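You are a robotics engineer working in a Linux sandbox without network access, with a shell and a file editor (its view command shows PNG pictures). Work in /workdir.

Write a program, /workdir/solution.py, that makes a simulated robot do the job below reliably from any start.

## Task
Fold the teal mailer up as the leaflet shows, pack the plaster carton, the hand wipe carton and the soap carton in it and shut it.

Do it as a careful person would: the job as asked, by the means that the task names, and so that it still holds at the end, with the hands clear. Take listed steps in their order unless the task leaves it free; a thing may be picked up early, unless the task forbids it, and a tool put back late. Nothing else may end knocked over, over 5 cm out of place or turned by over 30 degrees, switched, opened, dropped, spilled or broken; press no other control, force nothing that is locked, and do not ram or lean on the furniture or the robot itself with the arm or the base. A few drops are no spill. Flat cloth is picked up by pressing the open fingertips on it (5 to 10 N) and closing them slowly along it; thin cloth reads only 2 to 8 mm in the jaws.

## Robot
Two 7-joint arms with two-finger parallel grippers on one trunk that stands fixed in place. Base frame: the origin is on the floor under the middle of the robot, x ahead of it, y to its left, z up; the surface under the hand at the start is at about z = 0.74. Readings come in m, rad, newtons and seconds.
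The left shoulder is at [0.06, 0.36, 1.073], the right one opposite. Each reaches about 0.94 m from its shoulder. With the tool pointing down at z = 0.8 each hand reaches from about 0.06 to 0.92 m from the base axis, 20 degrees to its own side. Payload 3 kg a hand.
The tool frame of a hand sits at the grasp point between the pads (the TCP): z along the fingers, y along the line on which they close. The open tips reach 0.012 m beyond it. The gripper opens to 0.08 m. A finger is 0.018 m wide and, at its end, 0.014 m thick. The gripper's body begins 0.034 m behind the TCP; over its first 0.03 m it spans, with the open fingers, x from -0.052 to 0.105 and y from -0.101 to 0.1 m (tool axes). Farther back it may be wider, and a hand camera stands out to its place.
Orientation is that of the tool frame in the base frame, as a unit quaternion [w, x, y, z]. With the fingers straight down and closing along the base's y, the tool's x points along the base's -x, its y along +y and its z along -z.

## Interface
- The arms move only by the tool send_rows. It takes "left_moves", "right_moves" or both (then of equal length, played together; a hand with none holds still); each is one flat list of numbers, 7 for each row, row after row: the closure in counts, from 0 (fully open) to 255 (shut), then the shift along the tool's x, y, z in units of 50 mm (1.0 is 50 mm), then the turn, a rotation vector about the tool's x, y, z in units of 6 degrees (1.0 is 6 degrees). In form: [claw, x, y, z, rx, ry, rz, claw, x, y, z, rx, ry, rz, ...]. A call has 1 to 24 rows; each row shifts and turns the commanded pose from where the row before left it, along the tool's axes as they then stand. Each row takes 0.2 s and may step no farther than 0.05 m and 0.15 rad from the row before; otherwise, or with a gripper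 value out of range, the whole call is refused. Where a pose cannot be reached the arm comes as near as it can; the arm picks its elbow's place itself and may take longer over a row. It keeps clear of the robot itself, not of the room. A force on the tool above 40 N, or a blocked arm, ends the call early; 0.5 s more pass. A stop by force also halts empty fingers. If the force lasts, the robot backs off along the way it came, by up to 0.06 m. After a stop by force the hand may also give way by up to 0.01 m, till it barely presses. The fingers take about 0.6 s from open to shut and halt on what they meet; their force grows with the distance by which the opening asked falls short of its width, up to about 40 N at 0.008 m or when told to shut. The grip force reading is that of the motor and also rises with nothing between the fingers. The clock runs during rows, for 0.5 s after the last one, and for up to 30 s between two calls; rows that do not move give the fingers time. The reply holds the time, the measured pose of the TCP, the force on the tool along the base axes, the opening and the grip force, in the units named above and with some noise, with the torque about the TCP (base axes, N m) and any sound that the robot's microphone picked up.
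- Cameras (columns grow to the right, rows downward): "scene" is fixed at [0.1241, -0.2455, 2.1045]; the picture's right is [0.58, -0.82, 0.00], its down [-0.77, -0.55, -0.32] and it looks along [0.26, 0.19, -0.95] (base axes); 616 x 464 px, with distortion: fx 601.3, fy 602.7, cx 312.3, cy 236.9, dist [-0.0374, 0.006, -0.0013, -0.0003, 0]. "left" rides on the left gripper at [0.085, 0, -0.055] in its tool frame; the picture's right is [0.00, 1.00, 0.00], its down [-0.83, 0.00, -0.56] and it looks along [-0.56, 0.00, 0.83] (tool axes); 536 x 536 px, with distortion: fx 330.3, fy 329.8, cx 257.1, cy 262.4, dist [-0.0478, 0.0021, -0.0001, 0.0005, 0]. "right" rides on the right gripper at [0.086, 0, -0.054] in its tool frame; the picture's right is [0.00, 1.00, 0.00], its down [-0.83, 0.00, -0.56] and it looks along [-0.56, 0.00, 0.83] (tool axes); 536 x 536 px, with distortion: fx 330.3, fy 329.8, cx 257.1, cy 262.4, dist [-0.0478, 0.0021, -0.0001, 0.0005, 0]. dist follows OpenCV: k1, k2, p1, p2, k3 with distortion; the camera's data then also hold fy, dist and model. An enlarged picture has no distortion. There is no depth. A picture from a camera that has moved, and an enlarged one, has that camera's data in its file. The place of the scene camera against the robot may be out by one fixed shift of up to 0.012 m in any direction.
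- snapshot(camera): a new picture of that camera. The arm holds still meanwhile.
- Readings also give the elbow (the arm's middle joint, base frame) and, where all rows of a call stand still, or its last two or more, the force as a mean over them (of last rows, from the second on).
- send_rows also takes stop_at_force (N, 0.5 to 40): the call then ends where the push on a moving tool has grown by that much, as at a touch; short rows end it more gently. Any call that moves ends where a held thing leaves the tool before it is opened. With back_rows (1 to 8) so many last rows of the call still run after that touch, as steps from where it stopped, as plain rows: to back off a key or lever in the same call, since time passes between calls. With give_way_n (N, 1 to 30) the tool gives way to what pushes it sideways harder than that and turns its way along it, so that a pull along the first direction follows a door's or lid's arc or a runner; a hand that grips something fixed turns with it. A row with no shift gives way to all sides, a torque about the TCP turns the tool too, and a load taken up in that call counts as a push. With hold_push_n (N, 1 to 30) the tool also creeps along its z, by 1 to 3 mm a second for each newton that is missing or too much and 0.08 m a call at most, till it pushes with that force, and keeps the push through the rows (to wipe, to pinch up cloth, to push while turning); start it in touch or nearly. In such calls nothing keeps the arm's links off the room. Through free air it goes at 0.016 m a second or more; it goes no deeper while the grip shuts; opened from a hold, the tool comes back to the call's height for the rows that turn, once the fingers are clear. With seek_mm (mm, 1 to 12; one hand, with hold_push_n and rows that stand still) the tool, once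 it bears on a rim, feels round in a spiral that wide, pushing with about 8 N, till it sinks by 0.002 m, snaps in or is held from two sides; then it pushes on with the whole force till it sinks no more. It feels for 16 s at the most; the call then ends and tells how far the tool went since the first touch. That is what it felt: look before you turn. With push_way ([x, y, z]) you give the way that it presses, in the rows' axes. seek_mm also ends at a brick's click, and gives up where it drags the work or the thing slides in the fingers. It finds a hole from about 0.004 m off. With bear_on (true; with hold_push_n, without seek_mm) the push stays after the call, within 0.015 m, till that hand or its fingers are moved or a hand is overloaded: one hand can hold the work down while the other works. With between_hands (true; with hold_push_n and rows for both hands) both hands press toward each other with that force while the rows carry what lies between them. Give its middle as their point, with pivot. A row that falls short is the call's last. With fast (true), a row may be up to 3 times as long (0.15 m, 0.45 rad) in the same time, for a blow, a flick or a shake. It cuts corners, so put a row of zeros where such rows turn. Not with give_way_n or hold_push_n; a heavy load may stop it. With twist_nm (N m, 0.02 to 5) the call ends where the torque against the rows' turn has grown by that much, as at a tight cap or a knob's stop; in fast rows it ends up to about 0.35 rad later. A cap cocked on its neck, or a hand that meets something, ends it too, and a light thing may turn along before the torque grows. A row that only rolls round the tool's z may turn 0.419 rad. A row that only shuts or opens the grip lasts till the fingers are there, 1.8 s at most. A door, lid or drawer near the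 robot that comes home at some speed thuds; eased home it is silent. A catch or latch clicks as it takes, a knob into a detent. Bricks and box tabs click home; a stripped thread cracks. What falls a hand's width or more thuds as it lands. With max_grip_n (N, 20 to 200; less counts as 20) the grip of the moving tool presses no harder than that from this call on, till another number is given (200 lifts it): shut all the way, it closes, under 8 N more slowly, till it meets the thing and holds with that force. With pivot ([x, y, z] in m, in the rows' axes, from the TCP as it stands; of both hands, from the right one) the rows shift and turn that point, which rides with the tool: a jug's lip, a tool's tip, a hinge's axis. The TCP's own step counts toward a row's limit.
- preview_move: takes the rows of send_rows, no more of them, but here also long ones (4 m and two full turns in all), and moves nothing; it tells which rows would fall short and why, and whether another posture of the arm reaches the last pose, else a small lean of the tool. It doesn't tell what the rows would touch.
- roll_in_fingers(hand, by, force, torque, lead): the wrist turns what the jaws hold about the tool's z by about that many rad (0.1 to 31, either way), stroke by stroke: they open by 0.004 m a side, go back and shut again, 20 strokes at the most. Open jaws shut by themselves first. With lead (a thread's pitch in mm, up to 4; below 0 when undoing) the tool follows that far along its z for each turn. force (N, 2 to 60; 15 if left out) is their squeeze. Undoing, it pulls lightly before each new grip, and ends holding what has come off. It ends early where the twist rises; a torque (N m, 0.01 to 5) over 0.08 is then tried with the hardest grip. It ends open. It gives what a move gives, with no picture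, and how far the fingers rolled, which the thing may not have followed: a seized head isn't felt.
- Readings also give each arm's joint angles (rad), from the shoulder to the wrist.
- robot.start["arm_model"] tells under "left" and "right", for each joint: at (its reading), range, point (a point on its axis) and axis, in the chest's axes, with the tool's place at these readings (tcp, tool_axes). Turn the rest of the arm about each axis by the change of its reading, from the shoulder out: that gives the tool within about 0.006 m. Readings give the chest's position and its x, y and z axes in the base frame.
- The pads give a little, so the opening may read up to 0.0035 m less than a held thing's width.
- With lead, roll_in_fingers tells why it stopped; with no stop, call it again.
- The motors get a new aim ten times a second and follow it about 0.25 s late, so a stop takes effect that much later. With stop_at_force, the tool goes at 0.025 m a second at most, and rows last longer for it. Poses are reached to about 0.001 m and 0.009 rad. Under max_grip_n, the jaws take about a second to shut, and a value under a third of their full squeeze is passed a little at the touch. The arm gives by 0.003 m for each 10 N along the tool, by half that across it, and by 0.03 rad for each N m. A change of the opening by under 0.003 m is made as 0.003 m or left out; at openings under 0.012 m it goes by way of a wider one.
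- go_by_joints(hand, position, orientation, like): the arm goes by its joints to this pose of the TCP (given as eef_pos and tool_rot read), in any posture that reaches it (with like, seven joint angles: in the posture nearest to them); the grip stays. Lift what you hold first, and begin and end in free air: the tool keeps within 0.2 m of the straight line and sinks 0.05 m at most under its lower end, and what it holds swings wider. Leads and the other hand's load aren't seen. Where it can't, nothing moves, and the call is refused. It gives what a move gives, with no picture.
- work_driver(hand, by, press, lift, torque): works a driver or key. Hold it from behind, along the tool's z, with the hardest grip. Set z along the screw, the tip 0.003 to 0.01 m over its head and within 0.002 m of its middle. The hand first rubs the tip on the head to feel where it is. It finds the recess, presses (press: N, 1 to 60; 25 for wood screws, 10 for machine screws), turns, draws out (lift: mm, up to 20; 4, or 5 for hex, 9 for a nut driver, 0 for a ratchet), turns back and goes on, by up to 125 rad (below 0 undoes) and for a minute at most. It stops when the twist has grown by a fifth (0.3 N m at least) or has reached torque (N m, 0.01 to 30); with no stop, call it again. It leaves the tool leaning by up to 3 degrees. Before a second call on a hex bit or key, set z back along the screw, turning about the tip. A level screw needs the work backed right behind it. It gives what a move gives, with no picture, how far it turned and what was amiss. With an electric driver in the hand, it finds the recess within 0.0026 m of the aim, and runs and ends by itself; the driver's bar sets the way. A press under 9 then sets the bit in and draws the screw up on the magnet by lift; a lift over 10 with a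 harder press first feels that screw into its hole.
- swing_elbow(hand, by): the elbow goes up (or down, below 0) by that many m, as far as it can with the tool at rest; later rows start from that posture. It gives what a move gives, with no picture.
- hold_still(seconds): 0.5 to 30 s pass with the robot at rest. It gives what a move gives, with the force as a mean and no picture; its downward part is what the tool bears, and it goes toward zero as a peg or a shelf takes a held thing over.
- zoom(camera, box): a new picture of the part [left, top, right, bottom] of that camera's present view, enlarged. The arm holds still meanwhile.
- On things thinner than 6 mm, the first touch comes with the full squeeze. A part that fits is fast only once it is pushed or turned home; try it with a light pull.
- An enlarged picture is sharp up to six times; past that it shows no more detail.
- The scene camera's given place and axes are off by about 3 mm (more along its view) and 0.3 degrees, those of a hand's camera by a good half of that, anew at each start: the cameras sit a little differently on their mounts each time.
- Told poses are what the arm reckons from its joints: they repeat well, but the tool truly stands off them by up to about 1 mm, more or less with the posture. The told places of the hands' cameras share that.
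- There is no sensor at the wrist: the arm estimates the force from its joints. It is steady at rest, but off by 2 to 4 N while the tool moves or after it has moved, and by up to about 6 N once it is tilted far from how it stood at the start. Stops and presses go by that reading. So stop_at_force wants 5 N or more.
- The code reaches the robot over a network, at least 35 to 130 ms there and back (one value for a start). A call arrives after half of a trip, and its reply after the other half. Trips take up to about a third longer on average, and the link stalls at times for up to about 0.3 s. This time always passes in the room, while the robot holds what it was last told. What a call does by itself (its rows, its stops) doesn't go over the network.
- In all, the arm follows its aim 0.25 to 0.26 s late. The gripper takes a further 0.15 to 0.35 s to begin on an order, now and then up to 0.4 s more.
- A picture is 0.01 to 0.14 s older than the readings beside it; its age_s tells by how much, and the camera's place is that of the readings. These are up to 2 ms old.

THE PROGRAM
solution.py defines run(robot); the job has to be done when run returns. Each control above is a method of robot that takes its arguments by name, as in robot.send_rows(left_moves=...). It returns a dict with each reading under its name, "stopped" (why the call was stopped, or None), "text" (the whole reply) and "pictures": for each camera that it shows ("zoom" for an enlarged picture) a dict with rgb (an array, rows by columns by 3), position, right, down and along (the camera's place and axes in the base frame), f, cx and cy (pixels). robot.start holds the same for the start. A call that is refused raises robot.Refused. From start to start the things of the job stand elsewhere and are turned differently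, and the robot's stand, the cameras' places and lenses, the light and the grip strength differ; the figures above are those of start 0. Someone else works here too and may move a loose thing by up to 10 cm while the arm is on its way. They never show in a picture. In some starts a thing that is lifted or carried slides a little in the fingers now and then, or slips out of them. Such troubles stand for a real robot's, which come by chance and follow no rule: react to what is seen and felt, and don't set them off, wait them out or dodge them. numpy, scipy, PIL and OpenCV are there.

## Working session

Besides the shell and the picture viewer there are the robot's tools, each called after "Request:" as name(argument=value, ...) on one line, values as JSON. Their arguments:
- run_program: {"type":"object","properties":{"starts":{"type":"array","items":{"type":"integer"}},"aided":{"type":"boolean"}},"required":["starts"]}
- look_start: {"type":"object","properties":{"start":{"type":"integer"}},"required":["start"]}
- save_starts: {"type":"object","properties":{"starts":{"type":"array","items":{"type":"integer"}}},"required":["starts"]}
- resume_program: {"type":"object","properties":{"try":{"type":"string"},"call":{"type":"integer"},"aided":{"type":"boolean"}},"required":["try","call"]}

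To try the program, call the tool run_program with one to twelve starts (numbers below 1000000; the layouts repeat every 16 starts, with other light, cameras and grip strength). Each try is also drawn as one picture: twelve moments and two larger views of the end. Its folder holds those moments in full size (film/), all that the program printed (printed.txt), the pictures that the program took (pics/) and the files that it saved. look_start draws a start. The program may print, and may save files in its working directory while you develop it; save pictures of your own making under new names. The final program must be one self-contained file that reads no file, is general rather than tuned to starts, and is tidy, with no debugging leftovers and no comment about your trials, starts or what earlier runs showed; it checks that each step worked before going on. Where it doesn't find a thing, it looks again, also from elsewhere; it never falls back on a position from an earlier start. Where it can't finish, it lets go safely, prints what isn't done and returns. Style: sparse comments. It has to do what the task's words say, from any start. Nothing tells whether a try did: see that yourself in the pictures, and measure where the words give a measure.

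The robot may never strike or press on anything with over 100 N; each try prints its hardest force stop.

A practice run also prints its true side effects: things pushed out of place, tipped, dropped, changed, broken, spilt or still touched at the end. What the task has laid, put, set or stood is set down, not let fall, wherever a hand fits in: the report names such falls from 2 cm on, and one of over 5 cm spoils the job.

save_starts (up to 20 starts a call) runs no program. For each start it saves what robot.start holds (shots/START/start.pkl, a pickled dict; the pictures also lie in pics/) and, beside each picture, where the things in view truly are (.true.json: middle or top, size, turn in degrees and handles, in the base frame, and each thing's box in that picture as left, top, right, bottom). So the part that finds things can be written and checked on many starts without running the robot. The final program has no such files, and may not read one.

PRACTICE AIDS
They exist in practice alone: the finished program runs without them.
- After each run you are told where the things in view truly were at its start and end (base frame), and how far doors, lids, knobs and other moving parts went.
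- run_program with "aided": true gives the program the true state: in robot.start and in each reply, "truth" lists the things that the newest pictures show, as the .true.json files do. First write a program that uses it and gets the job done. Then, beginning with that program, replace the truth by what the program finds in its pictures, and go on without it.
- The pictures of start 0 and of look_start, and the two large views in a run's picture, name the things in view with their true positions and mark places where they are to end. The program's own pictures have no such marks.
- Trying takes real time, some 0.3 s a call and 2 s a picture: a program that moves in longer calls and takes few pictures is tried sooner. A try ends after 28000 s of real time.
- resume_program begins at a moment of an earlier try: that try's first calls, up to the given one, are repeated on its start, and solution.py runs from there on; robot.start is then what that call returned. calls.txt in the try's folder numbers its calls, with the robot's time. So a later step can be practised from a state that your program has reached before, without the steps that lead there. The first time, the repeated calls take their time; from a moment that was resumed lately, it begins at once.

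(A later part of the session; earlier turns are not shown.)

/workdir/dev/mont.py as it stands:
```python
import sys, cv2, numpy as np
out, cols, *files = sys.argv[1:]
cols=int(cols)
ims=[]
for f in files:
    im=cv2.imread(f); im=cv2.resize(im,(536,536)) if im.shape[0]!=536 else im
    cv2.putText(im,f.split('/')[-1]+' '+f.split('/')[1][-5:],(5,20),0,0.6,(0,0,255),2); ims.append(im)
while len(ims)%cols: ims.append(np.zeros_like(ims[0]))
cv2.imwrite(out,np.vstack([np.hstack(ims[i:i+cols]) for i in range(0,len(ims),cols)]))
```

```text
setting the plaster carton aside: the plaster carton is not where it was seen
done

start 11023: the program ran to its end; ended at 816 s after 404 calls; force stops 1, the hardest at 40 N; side effects: none; picture: runs/115_start11023/film.png
truly, at the start (base frame, m): teal mailer middle [0.655, 0.027, 0.741], turned 85.0 degrees; plaster carton middle [0.376, -0.29, 0.748], turned -79.0 degrees; teal mailer inside top [0.651, 0.027, 0.743], turned 85.0 degrees; hand wipe carton middle [0.555, -0.274, 0.748], turned -132.0 degrees; soap carton middle [0.409, 0.231, 0.748], turned 110.0 degrees; teal mailer right back ear middle [0.581, 0.158, 0.741], turned to 0.0 degrees (shut 90.0, open 0.0); teal mailer right wall top middle [0.67, 0.188, 0.741], turned to 0.0 degrees (shut 90.0, open 0.0); teal mailer right inner wall middle [0.673, 0.22, 0.741], turned to 0.0 degrees (shut 90.0, open 0.0); teal mailer right outer wall middle [0.667, 0.156, 0.741], turned to -0.0 degrees (shut 90.0, open 0.0); teal mailer right lid wing middle [0.491, 0.153, 0.741], turned to 0.0 degrees (shut 90.0, open 0.0); teal mailer left inner wall middle [0.638, -0.167, 0.741], turned to 0.0 degrees (shut 90.0, open 0.0); teal mailer back wall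 middle [0.568, 0.035, 0.741], turned to -0.0 degrees (shut 90.0, open 0.0); teal mailer right front ear middle [0.753, 0.142, 0.741], turned to -0.0 degrees (shut 90.0, open 0.0); teal mailer left wall top middle [0.64, -0.135, 0.741], turned to 0.0 degrees (shut 90.0, open 0.0); teal mailer left back ear middle [0.558, -0.089, 0.741], turned to 0.0 degrees (shut 90.0, open 0.0); teal mailer lid middle [0.482, 0.043, 0.741], turned to -0.0 degrees (shut 90.0, open 0.0)
truly, at the end (base frame, m): teal mailer middle [0.51, -0.032, 0.741], turned -18.0 degrees; teal mailer left wall top middle [0.417, -0.001, 0.799], turned to 90.6 degrees (shut 90.0, open 0.0); teal mailer lid middle [0.51, -0.031, 0.799], turned to 89.6 degrees (shut 90.0, open 0.0); teal mailer tuck flap middle [0.492, -0.085, 0.772], turned to 90.0 degrees (shut 90.0, open 0.0); teal mailer front wall middle [0.491, -0.088, 0.77], turned to 89.2 degrees (shut 90.0, open 0.0); teal mailer back wall middle [0.528, 0.024, 0.771], turned to 91.2 degrees (shut 90.0, open 0.0); teal mailer right wall top middle [0.603, -0.062, 0.8], turned to 87.3 degrees (shut 90.0, open 0.0); teal mailer left back ear middle [0.428, 0.03, 0.769], turned to 89.5 degrees (shut 90.0, open 0.0); teal mailer left lid wing middle [0.426, -0.004, 0.777], turned to 93.1 degrees (shut 90.0, open 0.0); teal mailer left inner wall middle [0.421, -0.002, 0.771], turned to 88.7 degrees (shut 90.0, open 0.0); teal mailer left outer wall middle [0.414, 0.0, 0.771], turned to 89.5 degrees (shut 90.0, open 0.0); teal mailer right lid wing middle [0.595, -0.06, 0.777], turned to 91.0 degrees (shut 90.0, open 0.0); teal mailer right inner wall middle [0.599, -0.061, 0.771], turned to 92.0 degrees (shut 90.0, open 0.0); teal mailer right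 outer wall middle [0.606, -0.063, 0.771], turned to 89.5 degrees (shut 90.0, open 0.0)
truly, parts that move: teal mailer right back ear turns from 90 (shut) to 0 (open) degrees: 0 at the start, 0 to 145.5 on the way, 89.5 at the end; teal mailer right wall top turns from 90 (shut) to 0 (open) degrees: 0 at the start, -0.1 to 90.2 on the way, 87.3 at the end; teal mailer right inner wall turns from 90 (shut) to 0 (open) degrees: 0 at the start, 0 to 111.5 on the way, 92 at the end; teal mailer right outer wall turns from 90 (shut) to 0 (open) degrees: -0 at the start, -0 to 90.4 on the way, 89.5 at the end; teal mailer right lid wing turns from 90 (shut) to 0 (open) degrees: 0 at the start, 0 to 156.2 on the way, 91 at the end; teal mailer left inner wall turns from 90 (shut) to 0 (open) degrees: 0 at the start, 0 to 107.5 on the way, 88.7 at the end; teal mailer back wall turns from 90 (shut) to 0 (open) degrees: -0 at the start, -0.3 to 131.2 on the way, 91.2 at the end; teal mailer right front ear turns from 90 (shut) to 0 (open) degrees: -0 at the start, -28.8 to 152.6 on the way, 89.5 at the end
done
```

```bash
cd /workdir; cmp solution.py tmp/solution_115_final.py && echo same; python3 - <<'E'
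import glob, cv2, numpy as np
ims=[]
for d in sorted(glob.glob('runs/115_*')):
    im=cv2.imread(sorted(glob.glob(d+'/pics/*_left.png'))[-6])[110:410,130:430]; im=cv2.resize(im,None,fx=1.2,fy=1.2)
    cv2.putText(im,d[-5:],(5,20),0,0.7,(0,0,255),2); ims.append(im)
cv2.imwrite('tmp/m1.png',np.vstack([np.hstack(ims[i:i+4]) for i in (0,4,8)]))
E
for s in 11010 11012 11017 11021; do ls runs/115_start$s/pics | grep png | tr '\n' ' ' | sed 's/.png//g; s/_left/l/g; s/_right/r/g'; echo; done
```

```text
same
000l 000r 000_scene 005l 006r 010l 011r 013l 014r 017r 019r 030r 034r 036r 047r 051l 052r 067l 068r 078l 079r 100l 101r 118l 119r 133l 134r 148l 149r 164l 165r 177l 178r 196l 197r 216l 217r 233l 234r 254l 255r 270l 271r 292l 293r 295r 297r 305l 306r 308r 310r 316r 323l 324r 327r 329r 335r 342l 343r 345r 353r 356l 358l 364l 372l 373r 392l 393r 413l 414r 424l 425r 433l 434r 450l 451r 
000l 000r 000_scene 005l 006r 010l 011r 013l 014r 017r 019r 030r 034l 036l 047l 051l 052r 066l 067r 088l 089r 105l 106r 121l 122r 137l 138r 154l 155r 167l 168r 186l 187r 207l 208r 223l 224r 245l 246r 261l 262r 283l 284r 286r 288r 295l 296r 298l 299r 302r 304r 310r 317l 318r 326r 328r 334r 342l 343r 345r 352r 356l 358l 367l 371l 372r 374r 377l 379l 386l 393l 394r 413l 414r 434l 435r 446l 447r 454l 455r 471l 472r 
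000l 000r 000_scene 005l 006r 009l 010r 012l 013r 023r 026r 037r 041r 044r 055r 059l 060r 082l 083r 104l 105r 114l 115r 136l 137r 153l 154r 168l 169r 184l 185r 198l 200r 212l 213r 231l 232r 251l 252r 267l 268r 288l 289r 304l 305r 326l 327r 329r 331r 337r 345l 346r 348r 350r 356r 363l 364r 367r 374r 377l 379l 386l 387r 390r 393l 395l 401l 408l 409r 428l 429r 449l 450r 461l 462r 469l 470r 486l 487r 
000l 000r 000_scene 005l 006r 010l 011r 013l 014r 017r 019r 021r 024r 026r 033l 034r 037r 039r 050r 054l 056l 067l 071r 074r 085r 090l 091r 102l 103r 113l 114r 136l 137r 153l 154r 168l 169r 184l 185r 199l 200r 212l 213r 233l 234r 253l 254r 269l 270r 291l 292r 307l 308r 328l 329r 332r 334r 340r 347l 348r 350r 352r 359r 366l 367r 369r 377r 380l 382l 388l 395l 396r 416l 417r 437l 438r 448l 449r 457l 458r 474l 475r 
```

View /workdir/tmp/m1.png

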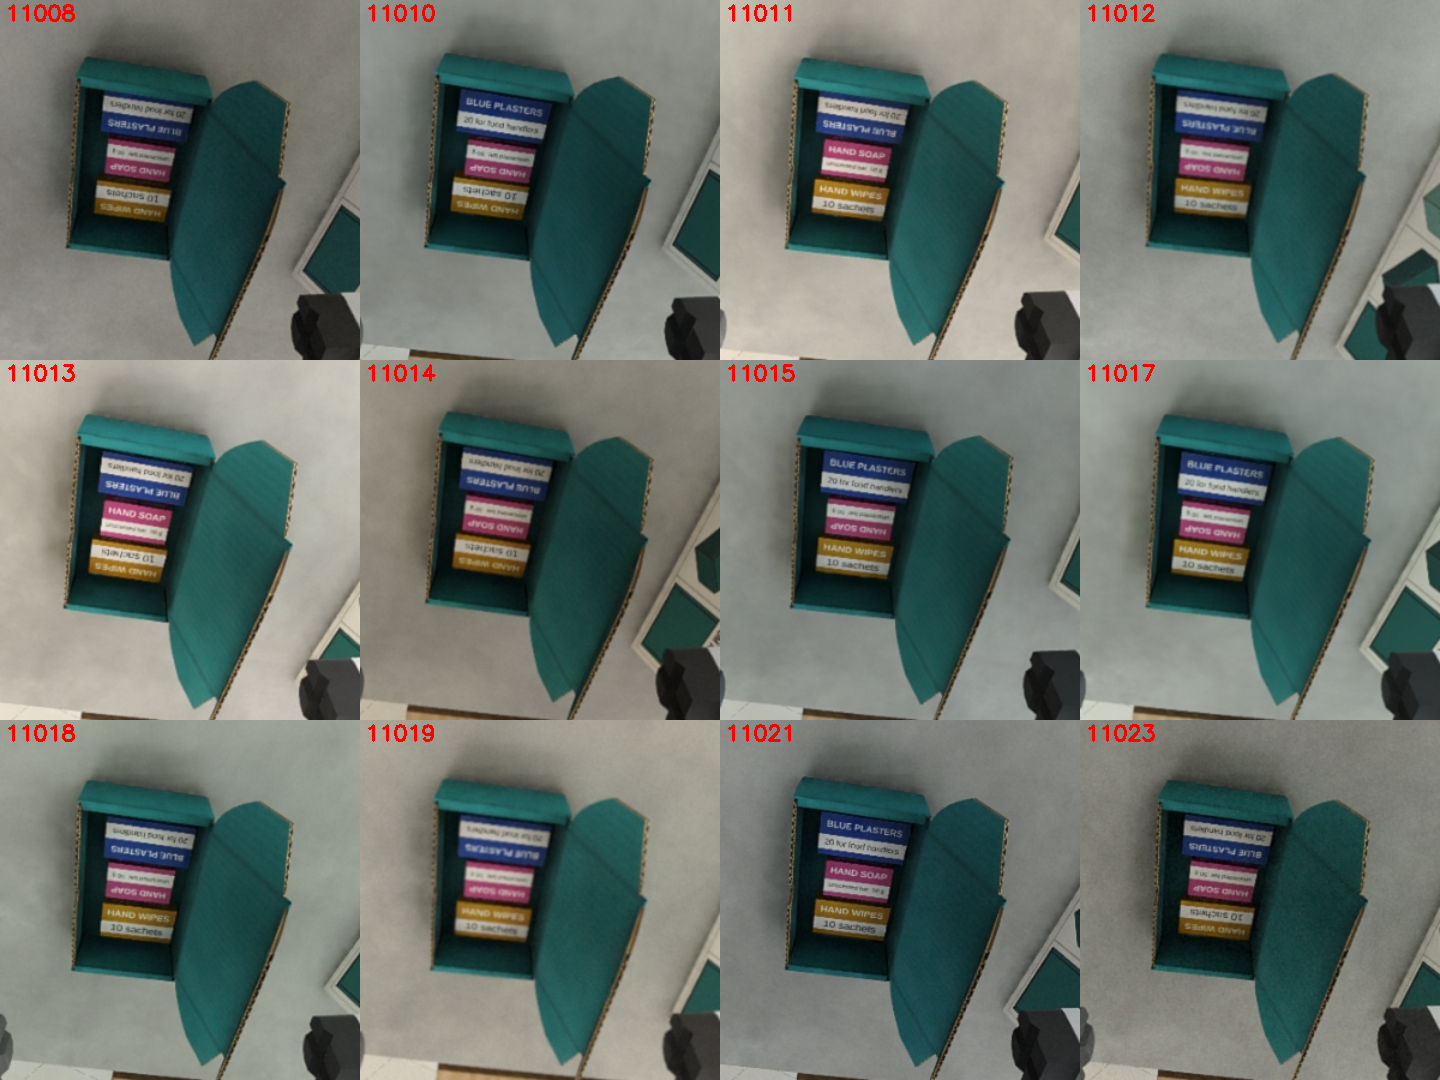

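```bash
cd /workdir; A=runs/115_start11012/pics; B=runs/115_start11010/pics; C=runs/115_start11017/pics; D=runs/115_start11021/pics; python3 dev/mont.py tmp/m1.png 4 $A/358_left.png $A/367_left.png $A/371_left.png $A/379_left.png  $B/297_right.png $B/306_right.png $C/379_left.png $C/386_left.png; python3 -c "
import cv2; i=cv2.imread('tmp/m1.png'); cv2.imwrite('tmp/m1.png', cv2.resize(i,None,fx=0.7,fy=0.7))"; sed -n '/def pick/,/def park/p' src/d_job.py
```

```text
    def pick(self, name):
        """Take a carton across its width, looking again from just above it. Returns the hand."""
        place, width = self.cartons.pop(name, None) or self.find(name, self.last_look), CARTONS[name][1]
        hand = 'left' if place.origin[1] > self.box.origin[1] else 'right'
        place = self.rake(hand, name, place)

        def above(z):
            middle = 165 - 30 * HANDS[hand]
            return place.point((0, 0, z)), upright(middle + wrap(place.yaw - middle, 180))

        self.reach({hand: above(130)}, jaws=80)
        for look in range(5):
            seen, miss = self.spot(name, [self.view(hand)])
            if seen is None or look == 4:
                raise Snag('the %s is not where it was seen' % name)
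            moved, place = np.linalg.norm(seen.origin - place.origin), seen
            if moved < 6 and miss < 3 * look:
                break
            self.move({hand: above(85)})
        grip = above(GRIP_HEIGHT)
        if self.mailer.locked(-1) and np.linalg.norm(place.origin - self.box.origin) < 215:
            grip[0][2] = max(grip[0][2], PALM_ON_WALLS)
        self.move({hand: above(78)}, jaws=width + 12, wait=1)
        if not self.arms.feel(hand, grip):
            raise Snag('no room for the fingers beside the %s' % name)
        self.move({hand: grip}, jaws=0, wait=3)
        if abs(self.arms.opening(hand) - CARTON_HEIGHT) < 4 and not self.in_box(place.origin):
            self.topple(hand)
            raise Snag('the %s stood on its edge' % name)
        if abs(self.arms.opening(hand) + 1.5 - width) > 4:
            raise Snag('the %s is not held across its width' % name)
        self.move({hand: above(48)}, step=15)
        return hand

    def park(self, name, place):
```

View /workdir/tmp/m1.png

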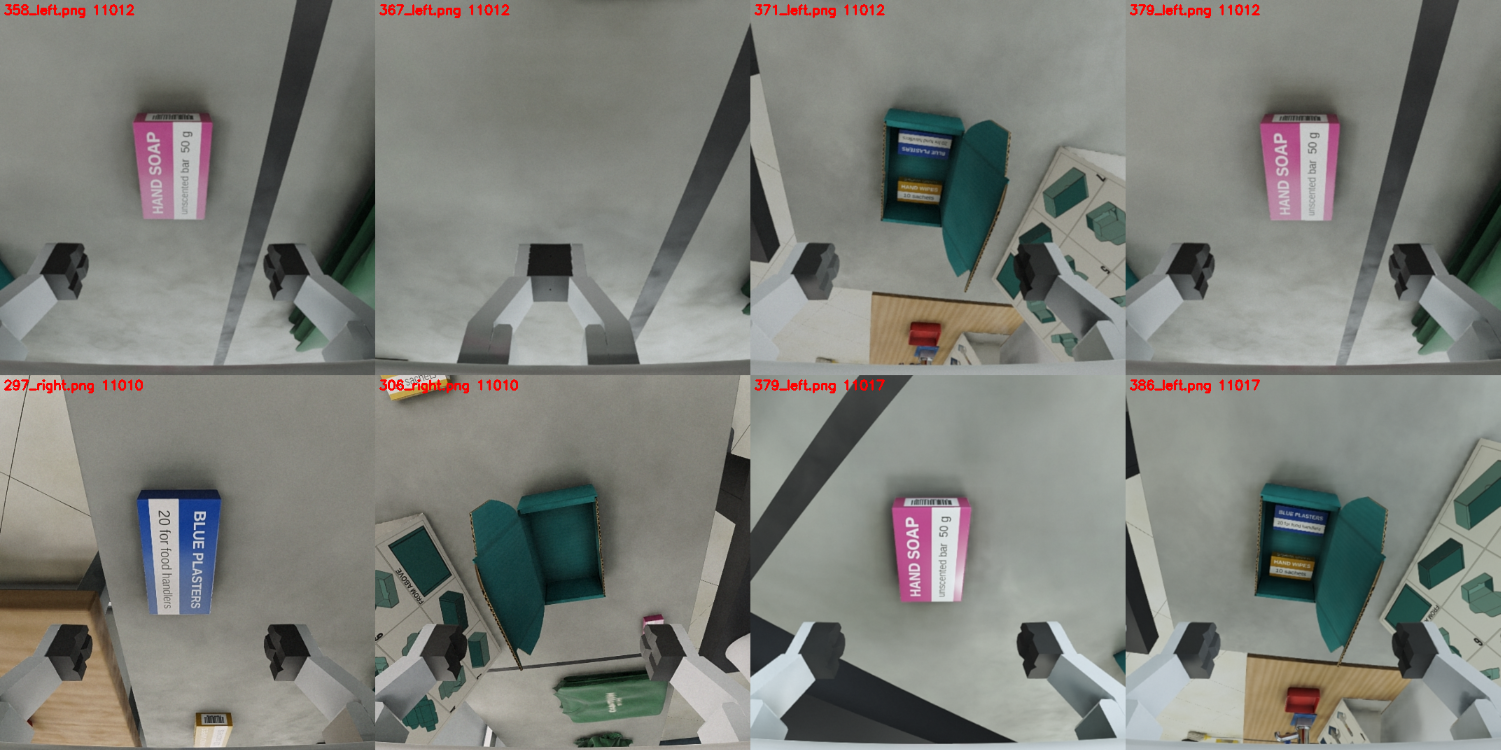

